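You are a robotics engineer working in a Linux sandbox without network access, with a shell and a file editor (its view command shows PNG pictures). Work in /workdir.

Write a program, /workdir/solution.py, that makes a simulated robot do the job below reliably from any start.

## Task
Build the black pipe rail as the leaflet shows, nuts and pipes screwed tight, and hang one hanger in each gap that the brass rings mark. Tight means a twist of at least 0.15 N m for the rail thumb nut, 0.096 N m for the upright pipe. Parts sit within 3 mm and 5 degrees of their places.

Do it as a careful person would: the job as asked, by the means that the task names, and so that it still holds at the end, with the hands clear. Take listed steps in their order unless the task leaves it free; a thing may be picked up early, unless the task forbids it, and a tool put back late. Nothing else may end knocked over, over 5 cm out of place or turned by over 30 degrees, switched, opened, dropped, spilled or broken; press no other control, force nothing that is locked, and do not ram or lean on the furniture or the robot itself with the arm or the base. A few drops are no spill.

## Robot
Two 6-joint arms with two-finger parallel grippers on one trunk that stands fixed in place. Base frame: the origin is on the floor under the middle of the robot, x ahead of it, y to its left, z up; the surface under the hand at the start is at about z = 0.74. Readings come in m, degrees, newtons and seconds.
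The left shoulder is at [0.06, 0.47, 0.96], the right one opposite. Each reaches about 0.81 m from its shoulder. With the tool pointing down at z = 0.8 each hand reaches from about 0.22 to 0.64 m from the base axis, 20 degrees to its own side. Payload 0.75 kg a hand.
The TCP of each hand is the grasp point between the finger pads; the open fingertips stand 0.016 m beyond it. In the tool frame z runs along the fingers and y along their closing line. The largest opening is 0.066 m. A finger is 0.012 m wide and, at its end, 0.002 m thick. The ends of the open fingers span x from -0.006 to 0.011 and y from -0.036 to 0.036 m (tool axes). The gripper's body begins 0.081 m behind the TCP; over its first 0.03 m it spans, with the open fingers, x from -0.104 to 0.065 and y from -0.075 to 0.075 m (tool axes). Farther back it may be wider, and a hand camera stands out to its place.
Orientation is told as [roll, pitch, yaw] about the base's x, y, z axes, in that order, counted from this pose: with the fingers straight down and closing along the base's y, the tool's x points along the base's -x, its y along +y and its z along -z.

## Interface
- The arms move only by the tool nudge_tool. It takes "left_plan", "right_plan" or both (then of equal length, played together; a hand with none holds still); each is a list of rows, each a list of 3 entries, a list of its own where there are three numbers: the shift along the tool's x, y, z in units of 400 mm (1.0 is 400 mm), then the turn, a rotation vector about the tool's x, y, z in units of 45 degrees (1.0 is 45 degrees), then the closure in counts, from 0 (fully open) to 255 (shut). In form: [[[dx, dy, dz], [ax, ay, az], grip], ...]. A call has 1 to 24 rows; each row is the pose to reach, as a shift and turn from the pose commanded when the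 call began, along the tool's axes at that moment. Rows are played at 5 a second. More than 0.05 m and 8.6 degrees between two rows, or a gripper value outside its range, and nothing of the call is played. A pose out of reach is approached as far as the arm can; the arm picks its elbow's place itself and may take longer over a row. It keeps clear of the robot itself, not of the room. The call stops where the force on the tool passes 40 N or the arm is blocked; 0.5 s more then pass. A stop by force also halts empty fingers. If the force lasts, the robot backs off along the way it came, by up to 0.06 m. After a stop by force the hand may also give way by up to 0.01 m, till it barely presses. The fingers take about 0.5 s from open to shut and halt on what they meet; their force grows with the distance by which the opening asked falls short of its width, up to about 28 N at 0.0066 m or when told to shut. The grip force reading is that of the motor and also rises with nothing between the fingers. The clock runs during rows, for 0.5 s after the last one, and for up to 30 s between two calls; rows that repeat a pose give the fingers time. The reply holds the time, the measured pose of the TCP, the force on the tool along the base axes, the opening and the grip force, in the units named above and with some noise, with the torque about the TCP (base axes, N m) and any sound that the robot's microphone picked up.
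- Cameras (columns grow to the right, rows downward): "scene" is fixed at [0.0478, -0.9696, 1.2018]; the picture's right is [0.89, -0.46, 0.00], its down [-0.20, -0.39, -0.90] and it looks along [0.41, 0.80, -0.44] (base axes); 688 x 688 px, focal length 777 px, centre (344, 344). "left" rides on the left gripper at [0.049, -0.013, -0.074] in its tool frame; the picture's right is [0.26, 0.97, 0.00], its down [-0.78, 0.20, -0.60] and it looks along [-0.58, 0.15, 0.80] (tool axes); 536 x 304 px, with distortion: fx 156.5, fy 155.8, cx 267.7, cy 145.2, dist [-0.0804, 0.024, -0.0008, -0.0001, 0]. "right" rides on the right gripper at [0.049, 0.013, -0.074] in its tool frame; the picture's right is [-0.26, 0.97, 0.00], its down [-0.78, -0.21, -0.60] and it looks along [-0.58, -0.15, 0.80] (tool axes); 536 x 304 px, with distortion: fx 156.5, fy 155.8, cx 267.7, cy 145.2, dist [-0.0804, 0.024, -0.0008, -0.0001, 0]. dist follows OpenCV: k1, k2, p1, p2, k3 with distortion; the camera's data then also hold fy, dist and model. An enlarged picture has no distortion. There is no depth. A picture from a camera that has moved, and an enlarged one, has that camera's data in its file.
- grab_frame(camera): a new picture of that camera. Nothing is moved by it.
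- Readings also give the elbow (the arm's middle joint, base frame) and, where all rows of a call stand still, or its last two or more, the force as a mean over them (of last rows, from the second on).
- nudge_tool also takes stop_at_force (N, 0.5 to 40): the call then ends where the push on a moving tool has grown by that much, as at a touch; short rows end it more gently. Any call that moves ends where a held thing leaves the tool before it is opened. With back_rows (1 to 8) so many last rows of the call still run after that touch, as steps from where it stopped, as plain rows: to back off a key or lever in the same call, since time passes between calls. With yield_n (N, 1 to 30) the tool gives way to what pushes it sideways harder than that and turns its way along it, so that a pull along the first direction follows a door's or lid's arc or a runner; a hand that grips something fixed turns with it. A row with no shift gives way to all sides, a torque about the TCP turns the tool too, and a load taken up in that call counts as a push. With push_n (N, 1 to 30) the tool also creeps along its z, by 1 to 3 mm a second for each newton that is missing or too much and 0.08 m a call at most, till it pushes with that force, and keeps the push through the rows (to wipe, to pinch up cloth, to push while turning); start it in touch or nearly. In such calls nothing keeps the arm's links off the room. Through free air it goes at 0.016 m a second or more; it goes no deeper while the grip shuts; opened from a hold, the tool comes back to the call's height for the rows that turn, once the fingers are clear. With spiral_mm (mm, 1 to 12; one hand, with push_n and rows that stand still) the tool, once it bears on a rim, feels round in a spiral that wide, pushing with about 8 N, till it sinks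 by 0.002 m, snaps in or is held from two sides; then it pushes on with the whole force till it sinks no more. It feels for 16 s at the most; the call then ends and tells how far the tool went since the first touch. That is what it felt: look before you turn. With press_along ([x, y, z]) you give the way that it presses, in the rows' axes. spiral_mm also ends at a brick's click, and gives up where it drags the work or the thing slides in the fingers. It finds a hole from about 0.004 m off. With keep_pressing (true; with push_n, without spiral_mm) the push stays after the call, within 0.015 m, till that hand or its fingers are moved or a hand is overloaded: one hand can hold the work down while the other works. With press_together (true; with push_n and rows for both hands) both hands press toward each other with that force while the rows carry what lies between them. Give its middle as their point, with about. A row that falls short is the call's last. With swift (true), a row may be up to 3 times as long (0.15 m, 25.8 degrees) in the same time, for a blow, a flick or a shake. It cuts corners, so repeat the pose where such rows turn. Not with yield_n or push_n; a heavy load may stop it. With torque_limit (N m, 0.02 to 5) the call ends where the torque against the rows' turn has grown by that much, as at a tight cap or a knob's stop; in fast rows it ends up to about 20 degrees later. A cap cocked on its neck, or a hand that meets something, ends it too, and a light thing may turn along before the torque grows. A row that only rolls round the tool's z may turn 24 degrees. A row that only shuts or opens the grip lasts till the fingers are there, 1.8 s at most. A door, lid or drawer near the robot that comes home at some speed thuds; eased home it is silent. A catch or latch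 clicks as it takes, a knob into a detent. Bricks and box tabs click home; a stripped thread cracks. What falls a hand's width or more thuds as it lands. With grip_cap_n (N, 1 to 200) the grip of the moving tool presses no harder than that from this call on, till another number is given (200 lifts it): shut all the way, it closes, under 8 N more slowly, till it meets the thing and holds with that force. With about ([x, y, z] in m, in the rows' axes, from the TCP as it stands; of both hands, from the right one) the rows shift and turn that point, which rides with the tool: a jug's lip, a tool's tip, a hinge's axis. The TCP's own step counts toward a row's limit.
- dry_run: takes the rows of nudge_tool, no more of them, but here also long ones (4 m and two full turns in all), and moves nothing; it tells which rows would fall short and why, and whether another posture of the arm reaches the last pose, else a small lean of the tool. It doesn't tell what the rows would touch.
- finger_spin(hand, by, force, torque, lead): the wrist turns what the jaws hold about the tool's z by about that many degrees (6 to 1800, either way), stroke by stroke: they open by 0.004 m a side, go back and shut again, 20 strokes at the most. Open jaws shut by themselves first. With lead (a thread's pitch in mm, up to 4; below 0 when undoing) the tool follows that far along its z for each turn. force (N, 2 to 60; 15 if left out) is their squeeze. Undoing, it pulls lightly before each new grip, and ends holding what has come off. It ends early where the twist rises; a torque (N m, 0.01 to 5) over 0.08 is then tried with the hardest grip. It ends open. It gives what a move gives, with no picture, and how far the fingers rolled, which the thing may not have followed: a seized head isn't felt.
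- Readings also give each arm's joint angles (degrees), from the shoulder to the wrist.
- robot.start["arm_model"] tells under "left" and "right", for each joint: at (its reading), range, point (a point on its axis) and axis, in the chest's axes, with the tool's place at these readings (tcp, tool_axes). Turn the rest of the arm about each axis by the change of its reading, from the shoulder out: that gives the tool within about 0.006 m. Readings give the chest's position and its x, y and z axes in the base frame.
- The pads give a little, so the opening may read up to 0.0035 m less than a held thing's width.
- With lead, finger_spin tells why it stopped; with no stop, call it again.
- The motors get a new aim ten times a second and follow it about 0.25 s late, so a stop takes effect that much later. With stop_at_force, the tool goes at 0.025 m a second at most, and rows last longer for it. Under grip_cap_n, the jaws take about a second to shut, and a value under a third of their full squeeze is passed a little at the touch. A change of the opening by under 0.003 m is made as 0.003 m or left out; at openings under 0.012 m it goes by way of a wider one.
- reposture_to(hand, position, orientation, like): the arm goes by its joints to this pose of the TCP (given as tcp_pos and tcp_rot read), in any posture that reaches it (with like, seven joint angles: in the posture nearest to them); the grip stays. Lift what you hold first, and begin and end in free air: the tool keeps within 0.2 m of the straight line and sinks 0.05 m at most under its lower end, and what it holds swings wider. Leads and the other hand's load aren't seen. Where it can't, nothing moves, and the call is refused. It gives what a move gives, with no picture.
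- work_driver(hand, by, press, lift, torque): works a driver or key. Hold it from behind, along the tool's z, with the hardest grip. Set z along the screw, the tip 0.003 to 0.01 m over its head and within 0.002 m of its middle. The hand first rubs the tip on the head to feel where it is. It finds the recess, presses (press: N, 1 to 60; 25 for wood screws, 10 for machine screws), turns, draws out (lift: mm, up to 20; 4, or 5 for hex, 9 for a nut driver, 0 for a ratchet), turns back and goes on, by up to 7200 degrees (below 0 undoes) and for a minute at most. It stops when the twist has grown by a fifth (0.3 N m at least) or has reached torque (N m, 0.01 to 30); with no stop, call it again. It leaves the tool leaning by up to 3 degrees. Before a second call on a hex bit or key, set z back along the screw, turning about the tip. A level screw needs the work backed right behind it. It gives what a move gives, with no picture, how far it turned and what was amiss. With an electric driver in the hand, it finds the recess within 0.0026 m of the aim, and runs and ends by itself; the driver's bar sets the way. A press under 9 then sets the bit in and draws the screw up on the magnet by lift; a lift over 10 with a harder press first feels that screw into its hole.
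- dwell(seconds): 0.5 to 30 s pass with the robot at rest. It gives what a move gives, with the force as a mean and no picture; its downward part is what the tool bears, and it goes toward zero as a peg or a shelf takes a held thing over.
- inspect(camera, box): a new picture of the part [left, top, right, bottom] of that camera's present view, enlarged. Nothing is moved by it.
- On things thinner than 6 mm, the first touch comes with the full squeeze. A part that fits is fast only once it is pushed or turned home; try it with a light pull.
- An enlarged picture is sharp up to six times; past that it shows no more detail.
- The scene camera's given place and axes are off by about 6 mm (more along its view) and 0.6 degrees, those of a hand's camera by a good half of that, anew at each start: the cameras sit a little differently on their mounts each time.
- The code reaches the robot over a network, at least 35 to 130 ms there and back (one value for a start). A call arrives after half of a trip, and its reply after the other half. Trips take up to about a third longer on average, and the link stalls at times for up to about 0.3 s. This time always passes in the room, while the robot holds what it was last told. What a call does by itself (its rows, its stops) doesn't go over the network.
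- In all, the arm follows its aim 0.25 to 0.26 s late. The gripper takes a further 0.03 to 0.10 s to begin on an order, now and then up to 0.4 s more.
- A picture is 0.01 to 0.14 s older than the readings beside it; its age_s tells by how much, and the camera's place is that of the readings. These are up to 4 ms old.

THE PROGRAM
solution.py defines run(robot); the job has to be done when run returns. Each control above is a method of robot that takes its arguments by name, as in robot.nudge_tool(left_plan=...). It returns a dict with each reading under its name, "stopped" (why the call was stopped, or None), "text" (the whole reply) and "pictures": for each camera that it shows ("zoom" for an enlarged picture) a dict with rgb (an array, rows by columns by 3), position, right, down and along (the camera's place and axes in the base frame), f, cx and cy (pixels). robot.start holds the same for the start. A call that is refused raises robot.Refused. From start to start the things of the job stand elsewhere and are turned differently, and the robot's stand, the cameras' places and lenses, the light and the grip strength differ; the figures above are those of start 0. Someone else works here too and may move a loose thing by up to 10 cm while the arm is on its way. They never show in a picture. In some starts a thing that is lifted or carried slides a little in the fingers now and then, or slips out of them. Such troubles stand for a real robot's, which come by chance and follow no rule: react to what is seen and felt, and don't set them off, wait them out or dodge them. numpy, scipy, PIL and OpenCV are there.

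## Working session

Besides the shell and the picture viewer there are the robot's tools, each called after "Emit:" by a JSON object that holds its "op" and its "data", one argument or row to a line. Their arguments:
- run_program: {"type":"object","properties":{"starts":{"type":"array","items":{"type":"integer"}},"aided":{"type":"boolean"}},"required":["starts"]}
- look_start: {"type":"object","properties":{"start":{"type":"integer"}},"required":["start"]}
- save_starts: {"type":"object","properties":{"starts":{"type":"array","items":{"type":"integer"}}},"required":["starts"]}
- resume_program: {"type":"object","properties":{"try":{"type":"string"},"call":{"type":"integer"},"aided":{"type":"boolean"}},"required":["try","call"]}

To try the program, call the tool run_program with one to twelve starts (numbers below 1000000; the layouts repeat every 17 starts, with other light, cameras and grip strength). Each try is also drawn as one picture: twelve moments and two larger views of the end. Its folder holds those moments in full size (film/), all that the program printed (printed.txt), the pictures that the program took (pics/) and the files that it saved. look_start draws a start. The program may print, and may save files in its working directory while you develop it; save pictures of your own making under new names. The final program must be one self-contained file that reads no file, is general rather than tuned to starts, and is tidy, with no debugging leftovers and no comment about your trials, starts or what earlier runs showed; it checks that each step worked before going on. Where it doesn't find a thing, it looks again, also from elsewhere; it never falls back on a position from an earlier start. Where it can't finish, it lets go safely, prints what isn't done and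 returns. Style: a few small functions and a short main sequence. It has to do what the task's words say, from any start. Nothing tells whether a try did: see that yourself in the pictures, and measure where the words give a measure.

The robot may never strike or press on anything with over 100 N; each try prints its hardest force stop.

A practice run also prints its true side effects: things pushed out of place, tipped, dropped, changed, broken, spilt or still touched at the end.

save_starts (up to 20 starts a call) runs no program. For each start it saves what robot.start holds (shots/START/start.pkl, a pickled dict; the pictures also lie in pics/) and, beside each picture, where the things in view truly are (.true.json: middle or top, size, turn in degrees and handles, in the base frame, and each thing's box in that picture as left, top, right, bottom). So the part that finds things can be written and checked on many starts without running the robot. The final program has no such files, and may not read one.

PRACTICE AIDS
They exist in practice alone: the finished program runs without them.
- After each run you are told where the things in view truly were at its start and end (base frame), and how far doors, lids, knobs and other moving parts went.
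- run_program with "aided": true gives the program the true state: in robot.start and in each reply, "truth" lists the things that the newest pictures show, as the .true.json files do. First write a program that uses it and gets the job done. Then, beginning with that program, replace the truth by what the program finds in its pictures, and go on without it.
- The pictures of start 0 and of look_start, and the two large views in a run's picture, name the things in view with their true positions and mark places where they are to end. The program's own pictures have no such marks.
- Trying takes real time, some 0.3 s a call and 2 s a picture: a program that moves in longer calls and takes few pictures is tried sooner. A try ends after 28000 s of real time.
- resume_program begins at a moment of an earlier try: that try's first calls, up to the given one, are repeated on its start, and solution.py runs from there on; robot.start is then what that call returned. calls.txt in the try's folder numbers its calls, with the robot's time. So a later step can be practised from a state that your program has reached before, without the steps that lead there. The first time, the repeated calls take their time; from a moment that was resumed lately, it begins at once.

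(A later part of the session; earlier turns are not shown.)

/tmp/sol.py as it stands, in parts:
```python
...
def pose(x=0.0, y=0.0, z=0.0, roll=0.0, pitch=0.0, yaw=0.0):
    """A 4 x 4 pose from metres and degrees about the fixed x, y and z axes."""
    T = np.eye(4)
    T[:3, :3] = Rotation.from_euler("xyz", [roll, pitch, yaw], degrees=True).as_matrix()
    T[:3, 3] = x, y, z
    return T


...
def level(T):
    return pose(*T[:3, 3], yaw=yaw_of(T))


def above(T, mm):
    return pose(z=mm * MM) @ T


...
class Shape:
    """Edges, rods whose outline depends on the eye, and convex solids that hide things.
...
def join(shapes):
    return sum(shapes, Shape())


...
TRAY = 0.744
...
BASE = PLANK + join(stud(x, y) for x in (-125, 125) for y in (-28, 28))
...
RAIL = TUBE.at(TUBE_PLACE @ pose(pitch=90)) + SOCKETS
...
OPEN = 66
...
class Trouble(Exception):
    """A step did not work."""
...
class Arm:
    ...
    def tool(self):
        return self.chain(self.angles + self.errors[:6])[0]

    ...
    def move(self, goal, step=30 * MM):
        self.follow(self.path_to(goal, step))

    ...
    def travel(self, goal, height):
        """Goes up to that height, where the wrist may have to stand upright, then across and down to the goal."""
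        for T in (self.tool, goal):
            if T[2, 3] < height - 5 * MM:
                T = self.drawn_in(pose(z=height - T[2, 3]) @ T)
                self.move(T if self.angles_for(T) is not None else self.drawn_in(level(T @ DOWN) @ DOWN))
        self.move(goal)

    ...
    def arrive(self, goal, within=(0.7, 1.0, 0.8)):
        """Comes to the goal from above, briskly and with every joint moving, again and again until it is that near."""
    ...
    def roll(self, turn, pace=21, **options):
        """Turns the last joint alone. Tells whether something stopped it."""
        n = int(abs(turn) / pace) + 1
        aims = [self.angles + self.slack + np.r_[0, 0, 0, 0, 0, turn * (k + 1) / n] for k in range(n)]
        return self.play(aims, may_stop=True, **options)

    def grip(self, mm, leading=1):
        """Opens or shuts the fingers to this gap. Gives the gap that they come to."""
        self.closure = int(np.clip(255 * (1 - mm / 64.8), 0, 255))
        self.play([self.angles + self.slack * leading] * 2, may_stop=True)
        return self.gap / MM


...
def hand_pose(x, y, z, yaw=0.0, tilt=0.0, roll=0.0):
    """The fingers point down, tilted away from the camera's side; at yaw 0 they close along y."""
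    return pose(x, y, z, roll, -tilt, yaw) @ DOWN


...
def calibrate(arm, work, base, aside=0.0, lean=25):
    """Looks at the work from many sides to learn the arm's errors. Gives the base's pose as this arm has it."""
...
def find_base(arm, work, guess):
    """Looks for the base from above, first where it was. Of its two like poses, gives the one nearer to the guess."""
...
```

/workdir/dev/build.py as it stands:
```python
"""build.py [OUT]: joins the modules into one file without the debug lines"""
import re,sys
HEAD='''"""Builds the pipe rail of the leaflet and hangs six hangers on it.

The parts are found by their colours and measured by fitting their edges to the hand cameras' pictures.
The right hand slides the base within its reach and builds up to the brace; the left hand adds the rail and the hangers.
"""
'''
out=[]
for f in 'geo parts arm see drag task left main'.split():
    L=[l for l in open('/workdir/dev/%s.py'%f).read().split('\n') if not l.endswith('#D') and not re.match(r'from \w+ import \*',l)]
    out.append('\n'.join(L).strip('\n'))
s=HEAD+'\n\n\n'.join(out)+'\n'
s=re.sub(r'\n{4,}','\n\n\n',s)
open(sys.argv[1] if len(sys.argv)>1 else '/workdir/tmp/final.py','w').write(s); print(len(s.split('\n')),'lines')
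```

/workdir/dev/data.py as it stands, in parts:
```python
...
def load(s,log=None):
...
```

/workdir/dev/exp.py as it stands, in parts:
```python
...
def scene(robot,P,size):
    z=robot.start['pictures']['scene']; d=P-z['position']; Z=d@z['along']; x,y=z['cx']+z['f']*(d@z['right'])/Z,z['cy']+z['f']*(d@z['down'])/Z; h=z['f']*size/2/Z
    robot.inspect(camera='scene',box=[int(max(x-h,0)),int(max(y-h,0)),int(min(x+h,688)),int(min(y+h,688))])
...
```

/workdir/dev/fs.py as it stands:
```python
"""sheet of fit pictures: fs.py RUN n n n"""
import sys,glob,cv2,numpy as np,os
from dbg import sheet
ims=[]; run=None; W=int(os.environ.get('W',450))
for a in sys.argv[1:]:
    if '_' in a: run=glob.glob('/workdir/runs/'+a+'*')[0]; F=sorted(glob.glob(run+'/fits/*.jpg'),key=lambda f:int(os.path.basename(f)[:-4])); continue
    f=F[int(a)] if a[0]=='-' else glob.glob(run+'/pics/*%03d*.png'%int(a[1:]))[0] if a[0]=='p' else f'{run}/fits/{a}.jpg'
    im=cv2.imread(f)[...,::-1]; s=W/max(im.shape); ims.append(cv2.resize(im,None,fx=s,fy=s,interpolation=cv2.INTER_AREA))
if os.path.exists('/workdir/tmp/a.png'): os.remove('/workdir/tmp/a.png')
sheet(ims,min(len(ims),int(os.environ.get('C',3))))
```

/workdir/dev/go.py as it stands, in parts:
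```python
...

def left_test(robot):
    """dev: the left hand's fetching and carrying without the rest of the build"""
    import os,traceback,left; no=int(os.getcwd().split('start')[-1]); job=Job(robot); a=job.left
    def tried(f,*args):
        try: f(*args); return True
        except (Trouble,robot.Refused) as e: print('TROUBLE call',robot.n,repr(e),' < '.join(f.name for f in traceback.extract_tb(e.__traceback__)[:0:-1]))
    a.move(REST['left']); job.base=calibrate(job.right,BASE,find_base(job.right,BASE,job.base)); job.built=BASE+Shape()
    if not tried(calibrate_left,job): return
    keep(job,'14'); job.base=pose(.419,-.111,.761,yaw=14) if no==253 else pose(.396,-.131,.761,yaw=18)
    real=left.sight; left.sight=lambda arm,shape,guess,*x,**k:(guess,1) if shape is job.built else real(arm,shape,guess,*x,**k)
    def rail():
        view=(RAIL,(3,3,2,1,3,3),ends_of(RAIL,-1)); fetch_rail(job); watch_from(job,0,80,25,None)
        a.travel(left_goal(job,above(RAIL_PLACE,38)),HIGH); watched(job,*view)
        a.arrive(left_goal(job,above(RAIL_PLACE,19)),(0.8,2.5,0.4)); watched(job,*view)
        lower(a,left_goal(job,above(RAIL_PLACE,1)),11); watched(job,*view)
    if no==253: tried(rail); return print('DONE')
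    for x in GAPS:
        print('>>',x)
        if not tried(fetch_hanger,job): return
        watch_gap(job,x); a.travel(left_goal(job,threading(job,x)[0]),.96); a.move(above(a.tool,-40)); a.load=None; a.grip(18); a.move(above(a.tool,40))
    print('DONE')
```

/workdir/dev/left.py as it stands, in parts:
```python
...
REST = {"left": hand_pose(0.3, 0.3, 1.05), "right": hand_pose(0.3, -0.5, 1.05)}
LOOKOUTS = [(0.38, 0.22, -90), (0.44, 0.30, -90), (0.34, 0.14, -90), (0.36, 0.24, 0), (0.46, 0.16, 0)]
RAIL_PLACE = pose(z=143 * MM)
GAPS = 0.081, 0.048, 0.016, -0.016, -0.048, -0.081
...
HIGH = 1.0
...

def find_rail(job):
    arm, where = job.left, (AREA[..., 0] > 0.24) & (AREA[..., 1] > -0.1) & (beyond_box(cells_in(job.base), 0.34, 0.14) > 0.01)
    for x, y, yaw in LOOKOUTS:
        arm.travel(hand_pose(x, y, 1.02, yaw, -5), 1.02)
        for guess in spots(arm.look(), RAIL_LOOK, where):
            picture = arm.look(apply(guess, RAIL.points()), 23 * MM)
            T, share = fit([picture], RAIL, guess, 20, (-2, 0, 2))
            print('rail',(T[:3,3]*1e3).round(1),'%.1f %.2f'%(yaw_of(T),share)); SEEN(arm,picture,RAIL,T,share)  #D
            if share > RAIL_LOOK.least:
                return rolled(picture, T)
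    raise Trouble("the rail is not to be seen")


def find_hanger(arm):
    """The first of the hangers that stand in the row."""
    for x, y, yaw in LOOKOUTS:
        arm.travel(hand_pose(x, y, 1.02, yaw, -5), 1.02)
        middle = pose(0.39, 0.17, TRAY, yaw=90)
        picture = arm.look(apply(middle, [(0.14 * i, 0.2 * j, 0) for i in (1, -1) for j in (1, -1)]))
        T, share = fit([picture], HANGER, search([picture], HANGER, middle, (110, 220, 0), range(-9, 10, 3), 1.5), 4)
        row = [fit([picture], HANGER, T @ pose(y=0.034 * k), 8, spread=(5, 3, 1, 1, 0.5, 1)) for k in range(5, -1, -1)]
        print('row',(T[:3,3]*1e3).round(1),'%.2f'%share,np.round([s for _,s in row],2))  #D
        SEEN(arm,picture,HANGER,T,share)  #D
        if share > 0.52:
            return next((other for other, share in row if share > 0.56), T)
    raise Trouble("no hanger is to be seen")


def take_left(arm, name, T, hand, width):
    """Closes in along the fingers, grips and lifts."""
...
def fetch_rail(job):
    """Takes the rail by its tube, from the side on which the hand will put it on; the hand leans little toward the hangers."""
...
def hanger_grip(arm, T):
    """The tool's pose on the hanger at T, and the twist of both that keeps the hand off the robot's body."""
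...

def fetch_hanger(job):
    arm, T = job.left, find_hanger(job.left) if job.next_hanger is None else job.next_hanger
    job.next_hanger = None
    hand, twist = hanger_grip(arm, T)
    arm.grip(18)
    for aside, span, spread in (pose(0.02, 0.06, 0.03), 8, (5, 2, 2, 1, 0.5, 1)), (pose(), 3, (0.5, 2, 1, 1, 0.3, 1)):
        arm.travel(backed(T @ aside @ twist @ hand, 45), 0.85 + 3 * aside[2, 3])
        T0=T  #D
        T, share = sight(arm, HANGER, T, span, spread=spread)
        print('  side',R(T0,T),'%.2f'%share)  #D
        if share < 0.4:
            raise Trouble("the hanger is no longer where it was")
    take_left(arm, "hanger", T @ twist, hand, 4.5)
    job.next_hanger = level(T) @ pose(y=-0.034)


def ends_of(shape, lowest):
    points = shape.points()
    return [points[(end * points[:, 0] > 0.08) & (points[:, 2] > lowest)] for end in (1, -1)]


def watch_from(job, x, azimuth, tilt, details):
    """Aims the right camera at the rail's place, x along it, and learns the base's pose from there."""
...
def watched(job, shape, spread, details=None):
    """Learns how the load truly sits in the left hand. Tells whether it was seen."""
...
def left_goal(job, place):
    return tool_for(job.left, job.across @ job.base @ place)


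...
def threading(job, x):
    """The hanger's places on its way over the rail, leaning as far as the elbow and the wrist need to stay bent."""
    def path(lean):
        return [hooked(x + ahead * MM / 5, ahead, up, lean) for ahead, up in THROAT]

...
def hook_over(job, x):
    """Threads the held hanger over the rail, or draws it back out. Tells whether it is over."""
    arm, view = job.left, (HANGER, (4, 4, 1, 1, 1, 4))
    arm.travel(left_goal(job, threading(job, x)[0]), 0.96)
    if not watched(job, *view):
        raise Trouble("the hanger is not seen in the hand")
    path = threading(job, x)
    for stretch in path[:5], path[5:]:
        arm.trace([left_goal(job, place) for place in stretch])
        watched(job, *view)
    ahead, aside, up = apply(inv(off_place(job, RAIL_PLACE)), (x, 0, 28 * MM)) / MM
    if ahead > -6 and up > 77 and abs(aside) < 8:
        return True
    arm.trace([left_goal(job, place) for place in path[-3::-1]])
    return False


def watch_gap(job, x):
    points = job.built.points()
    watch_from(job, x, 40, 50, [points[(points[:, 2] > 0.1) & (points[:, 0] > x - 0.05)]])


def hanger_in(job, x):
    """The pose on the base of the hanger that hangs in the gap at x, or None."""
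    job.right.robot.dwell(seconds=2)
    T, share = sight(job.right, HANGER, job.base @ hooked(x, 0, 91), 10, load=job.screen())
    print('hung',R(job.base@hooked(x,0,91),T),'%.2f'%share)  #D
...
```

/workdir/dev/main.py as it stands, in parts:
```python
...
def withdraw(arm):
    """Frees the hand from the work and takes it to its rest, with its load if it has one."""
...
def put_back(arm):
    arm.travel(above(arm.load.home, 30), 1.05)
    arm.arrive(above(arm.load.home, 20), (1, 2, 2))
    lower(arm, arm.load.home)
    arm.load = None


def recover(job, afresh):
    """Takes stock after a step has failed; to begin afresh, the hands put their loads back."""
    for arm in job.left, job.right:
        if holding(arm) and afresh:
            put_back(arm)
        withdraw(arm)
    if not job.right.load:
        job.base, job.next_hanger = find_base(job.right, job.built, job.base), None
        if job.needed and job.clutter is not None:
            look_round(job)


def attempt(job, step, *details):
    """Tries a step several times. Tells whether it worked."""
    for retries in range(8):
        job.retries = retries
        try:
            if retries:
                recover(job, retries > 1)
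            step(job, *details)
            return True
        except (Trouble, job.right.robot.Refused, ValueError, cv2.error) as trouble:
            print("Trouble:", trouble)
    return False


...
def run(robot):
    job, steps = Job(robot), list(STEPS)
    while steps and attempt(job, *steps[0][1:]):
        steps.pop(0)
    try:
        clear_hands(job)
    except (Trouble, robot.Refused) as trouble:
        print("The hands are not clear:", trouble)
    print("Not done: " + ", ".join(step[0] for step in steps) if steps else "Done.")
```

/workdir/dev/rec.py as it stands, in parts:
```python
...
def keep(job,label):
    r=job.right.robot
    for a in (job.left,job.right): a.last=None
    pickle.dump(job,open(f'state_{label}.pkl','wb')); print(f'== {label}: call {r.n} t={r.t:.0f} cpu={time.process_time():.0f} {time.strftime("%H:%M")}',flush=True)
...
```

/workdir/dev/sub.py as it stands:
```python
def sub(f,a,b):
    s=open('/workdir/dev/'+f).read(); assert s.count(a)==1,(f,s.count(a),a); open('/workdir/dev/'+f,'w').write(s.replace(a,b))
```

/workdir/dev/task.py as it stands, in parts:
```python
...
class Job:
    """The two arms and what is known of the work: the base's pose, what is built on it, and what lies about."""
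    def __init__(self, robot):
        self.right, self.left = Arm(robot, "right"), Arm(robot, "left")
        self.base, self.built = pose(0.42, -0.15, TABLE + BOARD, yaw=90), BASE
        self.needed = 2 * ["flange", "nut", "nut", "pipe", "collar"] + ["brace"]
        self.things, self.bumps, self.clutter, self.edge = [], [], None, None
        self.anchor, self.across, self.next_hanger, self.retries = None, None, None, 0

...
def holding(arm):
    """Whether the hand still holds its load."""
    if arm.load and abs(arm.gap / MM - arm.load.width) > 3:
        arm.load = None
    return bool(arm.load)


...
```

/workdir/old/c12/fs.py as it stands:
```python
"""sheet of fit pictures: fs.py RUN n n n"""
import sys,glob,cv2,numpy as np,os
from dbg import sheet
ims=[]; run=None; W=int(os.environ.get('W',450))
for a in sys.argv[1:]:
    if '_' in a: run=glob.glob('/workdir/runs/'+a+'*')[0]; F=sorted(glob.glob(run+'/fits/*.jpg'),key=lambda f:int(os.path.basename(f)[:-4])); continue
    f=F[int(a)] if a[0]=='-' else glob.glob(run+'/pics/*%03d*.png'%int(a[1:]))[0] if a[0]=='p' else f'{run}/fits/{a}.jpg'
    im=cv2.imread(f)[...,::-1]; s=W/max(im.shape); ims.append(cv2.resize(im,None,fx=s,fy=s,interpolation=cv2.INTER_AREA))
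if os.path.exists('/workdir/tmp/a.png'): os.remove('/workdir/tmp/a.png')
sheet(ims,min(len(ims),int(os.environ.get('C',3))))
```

Emit:
{"op": "run_program", "data": {
  "starts": [253,254,169,152]
}}

```text
start 253: the program ran to its end; ended at 163 s after 143 calls; force stops 0; side effects: rail top is still touched; rail top does not stay where it was left; picture: runs/071_start253/film.png
truly, at the start (base frame, m): oak base middle [0.43, -0.1, 0.761], turned -90.0 degrees; pipe flange middle [0.369, -0.352, 0.752], turned -86.0 degrees; brass collar middle [0.457, -0.345, 0.754], turned -86.0 degrees; pipe flange middle [0.376, -0.444, 0.752], turned -86.0 degrees; brass collar middle [0.494, -0.43, 0.754], turned 99.0 degrees; oak brace middle [0.429, -0.512, 0.763], turned 4.0 degrees; top rail middle [0.463, 0.37, 0.763], turned 25.0 degrees; small hanger middle [0.309, 0.188, 0.796], turned 1.0 degrees; small hanger middle [0.343, 0.188, 0.796], turned 1.0 degrees; small hanger middle [0.377, 0.189, 0.796], turned 1.0 degrees; small hanger middle [0.411, 0.189, 0.796], turned 1.0 degrees; small hanger middle [0.445, 0.19, 0.796], turned 1.0 degrees; small hanger middle [0.479, 0.191, 0.796], turned 1.0 degrees; rail thumb nut middle [0.272, -0.422, 0.754], turned -87.0 degrees; rail thumb nut middle [0.294, -0.382, 0.754], turned -86.0 degrees; upright pipe middle [0.531, -0.34, 0.819], turned -86.0 degrees
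truly, at the end (base frame, m): oak base middle [0.43, -0.1, 0.761], turned -90.0 degrees; pipe flange middle [0.369, -0.352, 0.752], turned -86.0 degrees; brass collar middle [0.457, -0.345, 0.754], turned -86.0 degrees; pipe flange middle [0.376, -0.444, 0.752], turned -86.0 degrees; brass collar middle [0.494, -0.43, 0.754], turned 99.0 degrees; oak brace middle [0.429, -0.512, 0.763], turned 4.0 degrees; top rail middle [0.427, -0.108, 0.925], turned 14.0 degrees; small hanger middle [0.309, 0.188, 0.796], turned 1.0 degrees; small hanger middle [0.343, 0.188, 0.796], turned 1.0 degrees; small hanger middle [0.377, 0.189, 0.796], turned 1.0 degrees; small hanger middle [0.411, 0.189, 0.796], turned 1.0 degrees; small hanger middle [0.445, 0.19, 0.796], turned 1.0 degrees; small hanger middle [0.479, 0.191, 0.796], turned 1.0 degrees; rail thumb nut middle [0.272, -0.422, 0.754], turned -87.0 degrees; rail thumb nut middle [0.294, -0.382, 0.754], turned -86.0 degrees; upright pipe middle [0.531, -0.34, 0.819], turned -86.0 degrees
DONE

start 254: the program ran to its end; ended at 269 s after 236 calls; force stops 0; side effects: none; picture: runs/071_start254/film.png
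truly, at the start (base frame, m): oak base middle [0.388, -0.199, 0.761], turned 7.0 degrees; pipe flange middle [0.318, -0.445, 0.752], turned -94.0 degrees; brass collar middle [0.274, -0.326, 0.75], turned 136.0 degrees; pipe flange middle [0.312, -0.537, 0.752], turned -94.0 degrees; brass collar middle [0.392, -0.446, 0.754], turned -83.0 degrees; oak brace middle [0.355, -0.612, 0.763], turned -4.0 degrees; top rail middle [0.38, 0.206, 0.765], turned -2.0 degrees; small hanger middle [0.251, 0.092, 0.796], turned -2.0 degrees; small hanger middle [0.285, 0.091, 0.796], turned -2.0 degrees; small hanger middle [0.319, 0.09, 0.796], turned -2.0 degrees; small hanger middle [0.353, 0.089, 0.796], turned -2.0 degrees; small hanger middle [0.387, 0.088, 0.796], turned -2.0 degrees; small hanger middle [0.421, 0.087, 0.796], turned -2.0 degrees; rail thumb nut middle [0.243, -0.421, 0.754], turned -94.0 degrees; rail thumb nut middle [0.226, -0.324, 0.75], turned 83.0 degrees; upright pipe middle [0.481, -0.457, 0.819], turned -94.0 degrees
truly, at the end (base frame, m): oak base middle [0.388, -0.199, 0.761], turned 7.0 degrees; pipe flange middle [0.318, -0.445, 0.752], turned -94.0 degrees; brass collar middle [0.274, -0.326, 0.75], turned 136.0 degrees; pipe flange middle [0.312, -0.537, 0.752], turned -94.0 degrees; brass collar middle [0.392, -0.446, 0.754], turned -83.0 degrees; oak brace middle [0.355, -0.612, 0.763], turned -4.0 degrees; top rail middle [0.38, 0.206, 0.765], turned -2.0 degrees; small hanger middle [0.252, 0.092, 0.796], turned -2.0 degrees; small hanger middle [0.515, -0.039, 0.759], turned -92.0 degrees; small hanger middle [0.474, -0.046, 0.766], turned -12.0 degrees; small hanger middle [0.443, -0.073, 0.769], turned -6.0 degrees; small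 hanger middle [0.368, -0.089, 0.807], turned 17.0 degrees; small hanger middle [0.332, -0.082, 0.805], turned 17.0 degrees; rail thumb nut middle [0.243, -0.421, 0.754], turned -94.0 degrees; rail thumb nut middle [0.226, -0.324, 0.75], turned 83.0 degrees; upright pipe middle [0.481, -0.457, 0.819], turned -94.0 degrees
call 236 Trouble('the hanger is no longer where it was') fetch_hanger
TROUBLE call 236 Trouble('the hanger is no longer where it was') fetch_hanger

start 169: the program ran to its end; ended at 285 s after 240 calls; force stops 0; side effects: none; picture: runs/071_start169/film.png
truly, at the start (base frame, m): oak base middle [0.388, -0.199, 0.761], turned 7.0 degrees; pipe flange middle [0.318, -0.445, 0.752], turned -94.0 degrees; brass collar middle [0.274, -0.326, 0.75], turned 136.0 degrees; pipe flange middle [0.312, -0.537, 0.752], turned -94.0 degrees; brass collar middle [0.392, -0.446, 0.754], turned -83.0 degrees; oak brace middle [0.355, -0.612, 0.763], turned -4.0 degrees; top rail middle [0.38, 0.206, 0.765], turned -2.0 degrees; small hanger middle [0.251, 0.092, 0.796], turned -2.0 degrees; small hanger middle [0.285, 0.091, 0.796], turned -2.0 degrees; small hanger middle [0.319, 0.09, 0.796], turned -2.0 degrees; small hanger middle [0.353, 0.089, 0.796], turned -2.0 degrees; small hanger middle [0.387, 0.088, 0.796], turned -2.0 degrees; small hanger middle [0.421, 0.087, 0.796], turned -2.0 degrees; rail thumb nut middle [0.243, -0.421, 0.754], turned -94.0 degrees; rail thumb nut middle [0.226, -0.324, 0.75], turned 83.0 degrees; upright pipe middle [0.481, -0.457, 0.819], turned -94.0 degrees
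truly, at the end (base frame, m): oak base middle [0.388, -0.199, 0.761], turned 7.0 degrees; pipe flange middle [0.318, -0.445, 0.752], turned -94.0 degrees; brass collar middle [0.274, -0.326, 0.75], turned 136.0 degrees; pipe flange middle [0.312, -0.537, 0.752], turned -94.0 degrees; brass collar middle [0.392, -0.446, 0.754], turned -83.0 degrees; oak brace middle [0.355, -0.612, 0.763], turned -4.0 degrees; top rail middle [0.38, 0.206, 0.765], turned -2.0 degrees; small hanger middle [0.251, 0.092, 0.796], turned -2.0 degrees; small hanger middle [0.514, -0.045, 0.759], turned -92.0 degrees; small hanger middle [0.473, -0.047, 0.767], turned -12.0 degrees; small hanger middle [0.437, -0.054, 0.767], turned -11.0 degrees; small hanger middle [0.361, -0.092, 0.807], turned 17.0 degrees; small hanger middle [0.327, -0.082, 0.805], turned 15.0 degrees; rail thumb nut middle [0.243, -0.421, 0.754], turned -94.0 degrees; rail thumb nut middle [0.226, -0.324, 0.75], turned 83.0 degrees; upright pipe middle [0.481, -0.457, 0.819], turned -94.0 degrees
call 240 Trouble('the hanger is no longer where it was') fetch_hanger
TROUBLE call 240 Trouble('the hanger is no longer where it was') fetch_hanger

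start 152: the program ran to its end; ended at 290 s after 258 calls; force stops 0; side effects: none; picture: runs/071_start152/film.png
truly, at the start (base frame, m): oak base middle [0.388, -0.199, 0.761], turned 7.0 degrees; pipe flange middle [0.318, -0.445, 0.752], turned -94.0 degrees; brass collar middle [0.274, -0.326, 0.75], turned 136.0 degrees; pipe flange middle [0.312, -0.537, 0.752], turned -94.0 degrees; brass collar middle [0.392, -0.446, 0.754], turned -83.0 degrees; oak brace middle [0.355, -0.612, 0.763], turned -4.0 degrees; top rail middle [0.38, 0.206, 0.765], turned -2.0 degrees; small hanger middle [0.251, 0.092, 0.796], turned -2.0 degrees; small hanger middle [0.285, 0.091, 0.796], turned -2.0 degrees; small hanger middle [0.319, 0.09, 0.796], turned -2.0 degrees; small hanger middle [0.353, 0.089, 0.796], turned -2.0 degrees; small hanger middle [0.387, 0.088, 0.796], turned -2.0 degrees; small hanger middle [0.421, 0.087, 0.796], turned -2.0 degrees; rail thumb nut middle [0.243, -0.421, 0.754], turned -94.0 degrees; rail thumb nut middle [0.226, -0.324, 0.75], turned 83.0 degrees; upright pipe middle [0.481, -0.457, 0.819], turned -94.0 degrees
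truly, at the end (base frame, m): oak base middle [0.388, -0.199, 0.761], turned 7.0 degrees; pipe flange middle [0.318, -0.445, 0.752], turned -94.0 degrees; brass collar middle [0.274, -0.326, 0.75], turned 136.0 degrees; pipe flange middle [0.312, -0.537, 0.752], turned -94.0 degrees; brass collar middle [0.392, -0.446, 0.754], turned -83.0 degrees; oak brace middle [0.355, -0.612, 0.763], turned -4.0 degrees; top rail middle [0.38, 0.206, 0.765], turned -2.0 degrees; small hanger middle [0.451, -0.05, 0.81], turned 17.0 degrees; small hanger middle [0.418, -0.056, 0.81], turned 17.0 degrees; small hanger middle [0.389, -0.07, 0.811], turned 18.0 degrees; small hanger middle [0.36, -0.097, 0.808], turned 17.0 degrees; small hanger middle [0.332, -0.081, 0.805], turned 16.0 degrees; small hanger middle [0.293, -0.095, 0.806], turned 17.0 degrees; rail thumb nut middle [0.243, -0.421, 0.754], turned -94.0 degrees; rail thumb nut middle [0.226, -0.324, 0.75], turned 83.0 degrees; upright pipe middle [0.481, -0.457, 0.819], turned -94.0 degrees
DONE
```

```bash
cd /workdir; cat runs/071_start253/out.txt | cut -c1-170; echo; cat runs/071_start254/out.txt | cut -c1-170; echo; tail -12 runs/071_start169/out.txt; grep "side\|grip" runs/071_start152/out.txt; tail -6 runs/071_start254/fits.txt; tail -5 runs/071_start169/fits.txt
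```

```text
fingers 0.94 [-0.6 -0.  -1.9]
cal 8 [0.25 0.42 0.94] [ 0.25  0.15 -0.26 -1.51  2.74 -0.5  -0.6   0.   -1.87  0.06  0.02  0.15] [-23.2   8.3   0.7   0.6]
fingers 0.85 [ 7.4  4.4 -3.8]
cal 10 [0.25 0.48 0.79] [ 0.48  0.2   0.23 -0.54 -1.17 -2.1   7.42  4.41 -3.94  0.2  -0.25 -0.08] [ 0.3 -4.8 -1.  -0. ]
== 14: call 92 t=100 cpu=10 08:13
rail [678.9 326.4 742.6] -0.4 0.15
rail [463.9 368.7 740.4] 24.7 0.65
  sockets 149.4 0.11
  near [-1.  -0.1 -2.6  0.2  0.1 -0.5] 0.45
 1.3,1.0 1.6,0.8 1.0,0.7 0.6,0.5 0.0,0.3  lifted 0.0164 [  7.2   1.  -10.4]
  watch [0. 0. 0. 0. 0. 0.] 1.00
  watched [-0.5  4.1  3.2 -0.1 -1.4  1.9] 0.67 at [ -1.2   3.9 178.3   1.   -1.8   1.3]
  watched [ 0.  -0.2  0.6 -0.  -0.   0. ] 0.69 at [ -0.9  -0.4 163.5  -0.2   0.1   0. ]
  lower 19.5 left 0.4 owed -0.7 dF 0.1 [1.8 0.4 0.2]
  watched [ 0.  -0.   0.2 -0.1  0.1 -0.1] 0.68 at [  1.8   0.7 144.2   0.1  -0.1   0. ]
DONE

fingers 0.95 [ 0.6 -0.4 -2.8]
cal 11 [0.19 0.34 0.58] [ 1.33  0.01  0.22 -3.    0.48  1.27  0.6  -0.31 -2.74  0.35 -0.05  0.05] [  4.1 -17.1  -0.2  -0.1]
fingers 0.73 [ 0.1  0.6 -6.8]
fingers 0.89 [ 0.   0.7 -6.6]
cal 13 [0.25 0.47 0.87] [ 0.15  0.09 -0.21  0.11 -0.65  4.78  0.    0.6  -6.51 -0.33  0.06 -0.11] [ 6.4 -1.3  0.3 -0.6]
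== 14: call 95 t=112 cpu=10 08:13
>> 0.081
row [356.1  87.3 744.4] 0.81 [0.3  0.44 0.46 0.68 0.64 0.81]
  side [ 0.4  0.1 -0.6 -0.6 -0.3  0.2] 0.58
  side [ 2.5 -0.2  0.6 -0.3  0.  -0.1] 0.63
 0.2,0.6 0.7,0.1 0.9,0.3 0.5,0.2 0.2,0.2  lifted 0.0043 [ 4.7 -4.4 -6.2]
  watch [ 0.  0.  0.  0.  0. -0.] 1.00
  lean 0 0.0
>> 0.048
  side [-1.5  0.2 -0.1 -0.4 -0.1  0.2] 0.54
  side [-2.6 -0.5 -0.3  0.3 -0.  -0.2] 0.62
 0.5,0.7 0.6,0.8 0.9,0.2 0.8,0.1 0.2,0.4  lifted 0.0043 [ 5.  -3.2 -6. ]
  watch [ 0.  0.  0.  0.  0. -0.] 1.00
  lean 0 0.0
>> 0.016
  side [ 1.5  0.1 -0.  -0.3 -0.1 -0. ] 0.53
  side [-0.   0.2  0.   0.1  0.   0. ] 0.65
 0.8,1.0 0.2,0.6 1.3,0.7 1.3,0.5 0.4,0.1  lifted 0.0047 [ 4.8 -2.3 -5.8]
  watch [ 0.  0.  0.  0.  0. -0.] 1.00
  lean 0 0.0
>> -0.016
  side [ 0.1 -0.3  0.1 -0.3 -0.1 -0. ] 0.58
  side [2.6 0.1 0.4 0.  0.  0.1] 0.60
 0.5,0.6 0.5,0.3 0.2,0.1 0.3,0.5 0.6,0.0  lifted 0.0047 [ 5.5 -4.4 -5.3]
  watch [ 0.  0.  0.  0.  0. -0.] 1.00
  lean 0 0.0
>> -0.048
  side [-3.7 -0.4 -0.9 -0.1 -0.   0.2] 0.48
  side [ 1.3  0.1 -0.2 -0.1 -0.  -0. ] 0.61
 0.7,1.2 0.9,1.0 0.4,0.1 0.5,0.3 1.0,0.2  lifted 0.0047 [ 7.8 -3.7 -5.3]
  watch [ 0.  0.  0.  0.  0. -0.] 1.00
  lean 0 0.0
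>> -0.081
  side [-0.5  3.9  0.1 -0.  -0.   0. ] 0.14
TROUBLE call 236 Trouble('the hanger is no longer where it was') fetch_hanger

 0.5,0.1 0.4,0.5 0.1,1.1 0.9,0.0 1.1,0.5  lifted 0.0044 [ 5.3 -3.3 -5.7]
  watch [ 0.  0.  0.  0.  0. -0.] 1.00
  lean 0 0.0
>> -0.048
  side [ 1.2  0.5 -0.   0.   0.  -0.3] 0.59
  side [-1.4 -0.2  0.1 -0.  -0.   0.2] 0.58
 0.8,1.3 0.6,0.5 0.3,1.1 0.5,0.4 1.4,1.0  lifted 0.0044 [ 6.4 -3.9 -5.9]
  watch [ 0.  0.  0.  0.  0. -0.] 1.00
  lean 0 0.0
>> -0.081
  side [-1.1 -1.1 -0.8 -0.1  0.  -0. ] 0.11
TROUBLE call 240 Trouble('the hanger is no longer where it was') fetch_hanger
  side [ 1.8 -3.4  1.1 -0.4 -0.3  0. ] 0.67
  side [-2.9  0.7 -0.3  0.4 -0.   0.5] 0.76
  side [ 2.6 -0.8  0.4  0.2  0.  -0.1] 0.67
  side [-1.5  0.6 -0.1  0.1 -0.  -0. ] 0.72
  side [ 2.  -0.2  0.4  0.1 -0.   0.1] 0.66
  side [-1.5  0.3 -0.2  0.  -0.  -0.1] 0.74
  side [ 2.2 -0.   0.1  0.   0.1  0. ] 0.64
  side [-2.9  0.2 -0.2  0.1 -0.   0.1] 0.73
  side [ 2.8 -0.   0.3  0.  -0.  -0. ] 0.64
  side [-0.   0.2  0.1  0.   0.   0.2] 0.72
  side [ 0.1 -0.1 -0.3 -0.  -0.  -0.1] 0.61
  side [-0.   0.2 -0.1 -0.1  0.   0. ] 0.69
162 548 [355.5  88.8 744.5] 0.65
184 548 [389.8  88.  744.6] 0.58
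188 548 [389.8  90.6 745. ] 0.60
210 548 [424.   86.1 744.1] 0.48
214 548 [423.9  87.4 743.9] 0.61
236 548 [454.   86.1 744. ] 0.14
188 548 [389.7  88.1 744. ] 0.61
192 548 [390.6  85.4 743.5] 0.62
214 548 [424.1  85.8 743.5] 0.59
218 548 [424.3  84.4 743.6] 0.58
240 548 [459.3  82.4 742.8] 0.11
```

```bash
cd /workdir; grep " 548 " runs/071_start254/fits.txt | head -1; grep " 548 " runs/071_start169/fits.txt | head -1; grep " 548 " runs/071_start152/fits.txt | head -1; grep row runs/071*/out.txt; cd dev; a=$(grep " 548 " ../runs/071_start254/fits.txt | head -1 | cut -d' ' -f1); b=$(grep " 548 " ../runs/071_start169/fits.txt | head -1| cut -d' ' -f1); W=800 C=2 python fs.py 071_start254 $a 071_start169 $b; cat ../runs/071_start253/fits.txt | tail -12; grep -h "^row" ../runs/06*/out.txt | cut -c1-100
```

```text
100 548 [356.1  87.3 744.4] 0.81
100 548 [356.4  86.6 744.7] 0.82
100 548 [391.   89.4 742.8] 0.74
runs/071_start152/out.txt:row [391.   89.4 742.8] 0.74 [0.44 0.58 0.7  0.67 0.79 0.75]
runs/071_start169/out.txt:row [356.4  86.6 744.7] 0.82 [0.21 0.5  0.51 0.73 0.65 0.82]
runs/071_start254/out.txt:row [356.1  87.3 744.4] 0.81 [0.3  0.44 0.46 0.68 0.64 0.81]
78 208 [ 433.9 -104.5  772. ] 0.53
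83 208 [ 439.7 -104.8  760.7] 0.78
92 208 [ 432.3 -104.1  760.7] 0.82
96 432 [678.9 326.4 742.6] 0.15
100 432 [463.9 368.7 740.4] 0.65
106 432 [463.8 368.1 737.7] 0.45
121 432 [ 416.8 -107.5  939.3] 0.67
122 432 [ 416.8 -107.5  939.3] 0.67
133 432 [ 418.2 -111.6  924.5] 0.69
134 432 [ 418.2 -111.6  924.5] 0.69
142 432 [ 420.6 -109.9  905.2] 0.68
143 432 [ 420.6 -109.9  905.2] 0.68
row [364.3 213.4 745. ] 0.96 [0.05 0.13 0.43 0.79 0.69 0.96]
row [367.8 191.5 745.1] 0.94 [0.04 0.13 0.26 0.75 0.7  0.94]
row [377.8 195.3 745. ] 0.86 [0.3  0.7  0.76 0.75 0.71 0.85]
row [378.  193.9 745.1] 0.85 [0.32 0.71 0.8  0.75 0.72 0.85]
row [378.3 187.1 744.6] 0.82 [0.29 0.75 0.8  0.74 0.72 0.84]
row [378.1 191.7 745. ] 0.84 [0.31 0.71 0.8  0.71 0.71 0.85]
row [348.1 204.4 745. ] 0.84 [0.16 0.27 0.55 0.66 0.66 0.83]
row [245.4 206.9 744.7] 0.70 [0.01 0.27 0.06 0.23 0.28 0.7 ]
row [385.5 198.3 744.3] 0.71 [0.24 0.11 0.37 0.69 0.77 0.77]
row [376.9 188.  745. ] 0.86 [0.24 0.06 0.39 0.7  0.76 0.85]
row [356.3  90.7 744.9] 0.89 [0.33 0.34 0.66 0.64 0.63 0.88]
row [361.6 141.4 744.7] 0.90 [0.11 0.12 0.42 0.71 0.7  0.91]
row [379.8 145.4 744.8] 0.85 [0.07 0.28 0.16 0.53 0.76 0.86]
row [373.7 148.1 744.7] 0.92 [0.04 0.06 0.25 0.51 0.66 0.92]
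row [377.5 191.1 745.2] 0.94 [0.34 0.63 0.78 0.68 0.73 0.94]
row [362.4 130.2 744.7] 0.83 [0.06 0.22 0.42 0.7  0.69 0.83]
row [385.3 209.6 744.8] 0.88 [0.05 0.24 0.1  0.45 0.79 0.86]
row [386.  186.3 744.4] 0.85 [0.08 0.25 0.13 0.45 0.79 0.85]
```

View /workdir/tmp/a.png

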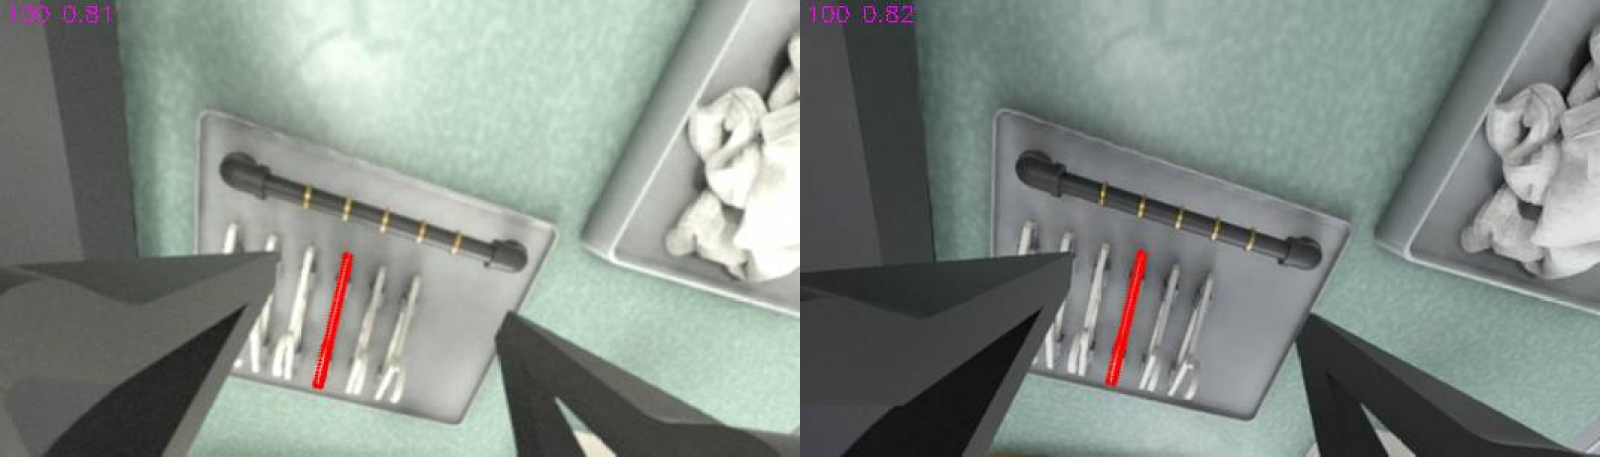

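```bash
cd /workdir/dev; cat > /tmp/x.py <<'EOF'
from sub import sub
sub('left.py','LOOKOUTS = [(0.38, 0.22, -90), (0.44, 0.30, -90), (0.34, 0.14, -90), (0.36, 0.24, 0), (0.46, 0.16, 0)]',
 'LOOKOUTS = [(0.38, 0.22, -90), (0.30, 0.18, -90), (0.44, 0.30, -90), (0.34, 0.14, -90), (0.36, 0.24, 0), (0.46, 0.16, 0)]')
sub('left.py','''def find_rail(job):
''','''def lookouts(job):
    """Takes the open left hand from one lookout to the next; each retry begins at another."""
    for x, y, yaw in np.roll(LOOKOUTS, -job.retries, axis=0):
        job.left.travel(hand_pose(x, y, 1.02, yaw, -5), 1.02)
        job.left.grip(OPEN)
        yield


def find_rail(job):
''')
sub('left.py','''    for x, y, yaw in LOOKOUTS:
        arm.travel(hand_pose(x, y, 1.02, yaw, -5), 1.02)
        for guess''','''    for _ in lookouts(job):
        for guess''')
sub('left.py','''def find_hanger(arm):
    """The first of the hangers that stand in the row."""
    for x, y, yaw in LOOKOUTS:
        arm.travel(hand_pose(x, y, 1.02, yaw, -5), 1.02)
        middle = pose(0.39, 0.17, TRAY, yaw=90)
''','''def find_hanger(job):
    """The nearest of the hangers that are seen to stand in the row."""
    arm, middle = job.left, pose(0.39, 0.17, TRAY, yaw=90)
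    for _ in lookouts(job):
''')
sub('left.py','''def fetch_hanger(job):
    arm, T = job.left, find_hanger(job.left) if job.next_hanger is None else job.next_hanger
    job.next_hanger = None
    hand, twist = hanger_grip(arm, T)
''','''def take_hanger(job, T):
    """Takes the hanger near T and notes where the next may stand: behind it, or at the row's near end. Tells whether one was there."""
    arm = job.left
    hand, twist = hanger_grip(arm, T)
''')
sub('left.py','''            raise Trouble("the hanger is no longer where it was")
    take_left(arm, "hanger", T @ twist, hand, 4.5)
    job.next_hanger = level(T) @ pose(y=-0.034)
''','''            return False
    job.slots = [level(T) @ pose(y=0.034 * k) for k in (0, -1, 5)]
    take_left(arm, "hanger", T @ twist, hand, 4.5)
    job.slots = [slot for slot in job.slots[1:] if slot[0, 3] > 0.22]
    return True


def fetch_hanger(job):
    slots, job.slots = job.slots, []
    if not any(take_hanger(job, slot) for slot in slots) and not take_hanger(job, find_hanger(job)):
        raise Trouble("the hanger is no longer where it was")
''')
sub('task.py','self.anchor, self.across, self.next_hanger, self.retries = None, None, None, 0','self.anchor, self.across, self.slots, self.retries = None, None, [], 0')
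sub('main.py','job.base, job.next_hanger = find_base(job.right, job.built, job.base), None','job.base = find_base(job.right, job.built, job.base)')
sub('main.py','def attempt(job, step, *details):','def attempt(job, name, step, *details):')
sub('main.py','print("Trouble:", trouble)','print(f"Trouble with {name} at {max(job.left.reply[\'time\'], job.right.reply[\'time\']):.0f} s: {trouble}")')
sub('main.py','attempt(job, *steps[0][1:])','attempt(job, *steps[0])')
s=open('go.py').read(); s=s[:s.index('def left_test')]+'''def left_test(robot,rails=(),blind=()):
    """dev: the left hand's fetching and carrying without the rest of the build"""
    import os,traceback,left; no=int(os.getcwd().split('start')[-1]); job=Job(robot); a=job.left; rng=np.random.default_rng(no)
    def tried(f,*args,first=0):
        for job.retries in range(first,5):
            try:
                if job.retries:
                    if holding(a) and job.retries>1: put_back(a)
                    withdraw(a); withdraw(job.right)
                f(*args); return True
            except (Trouble,robot.Refused) as e: print('TROUBLE call',robot.n,repr(e),' < '.join(f.name for f in traceback.extract_tb(e.__traceback__)[:0:-1]))
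    a.move(REST['left']); job.base=calibrate(job.right,BASE,find_base(job.right,BASE,job.base)); job.built=BASE+Shape()
    if not tried(calibrate_left,job): return
    keep(job,'14'); job.base=pose(.41,-.12,.761,yaw=16)
    real=left.sight; left.sight=lambda arm,shape,guess,*x,**k:(guess,1) if shape is job.built else real(arm,shape,guess,*x,**k)
    def rail():
        view=(RAIL,(3,3,2,1,3,3),ends_of(RAIL,-1))
        if not holding(a): fetch_rail(job)
        watch_from(job,0,80,25,None); a.travel(left_goal(job,above(RAIL_PLACE,38)),HIGH)
        if not watched(job,*view): raise Trouble('not seen in hand')
        a.arrive(left_goal(job,above(RAIL_PLACE,19)),(0.8,2.5,0.4)); watched(job,*view)
    if no in rails:
        for k in range(4):
            print('>> rail',k)
            if not tried(rail,first=int(k>0)): return print('FAILED',k)
            if k==3: break
            if not k: home=a.load.home
            share=rng.uniform(0,.35); G=home.copy(); G[:2,3]+=share*(a.tool-home)[:2,3]; G[2,3]=rng.uniform(.82,.95) if share<.06 else rng.uniform(.93,1.0)
            a.travel(G,HIGH); a.load=None; a.grip(30); robot.dwell(seconds=1.5); print('DROP',(a.tool[:3,3]*1e3).round(),'call',robot.n); scene(robot,np.array([*G[:2,3],.78]),.5)
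        return print('DONE')
    for x in GAPS:
        print('>>',x)
        if no in blind: job.slots=[]
        if not tried(fetch_hanger,job): return print('FAILED',x)
        a.travel(left_goal(job,threading(job,x)[-1]),.96); a.move(above(a.tool,-40)); a.load=None; a.grip(18); a.move(above(a.tool,40))
    print('DONE')
'''
open('go.py','w').write(s)
EOF
PYTHONPATH=.:$PYTHONPATH python /tmp/x.py; cat > ../solution.py <<'EOF'
import sys; sys.path.insert(0,'/workdir/dev')
from go import *
@wrap
def run(robot): left_test(robot,rails=(240,241,243,244),blind=(169,251))
EOF
python -c "import go"; python build.py /tmp/sol.py; awk 'length>135' /tmp/sol.py
```

```text
1938 lines
```

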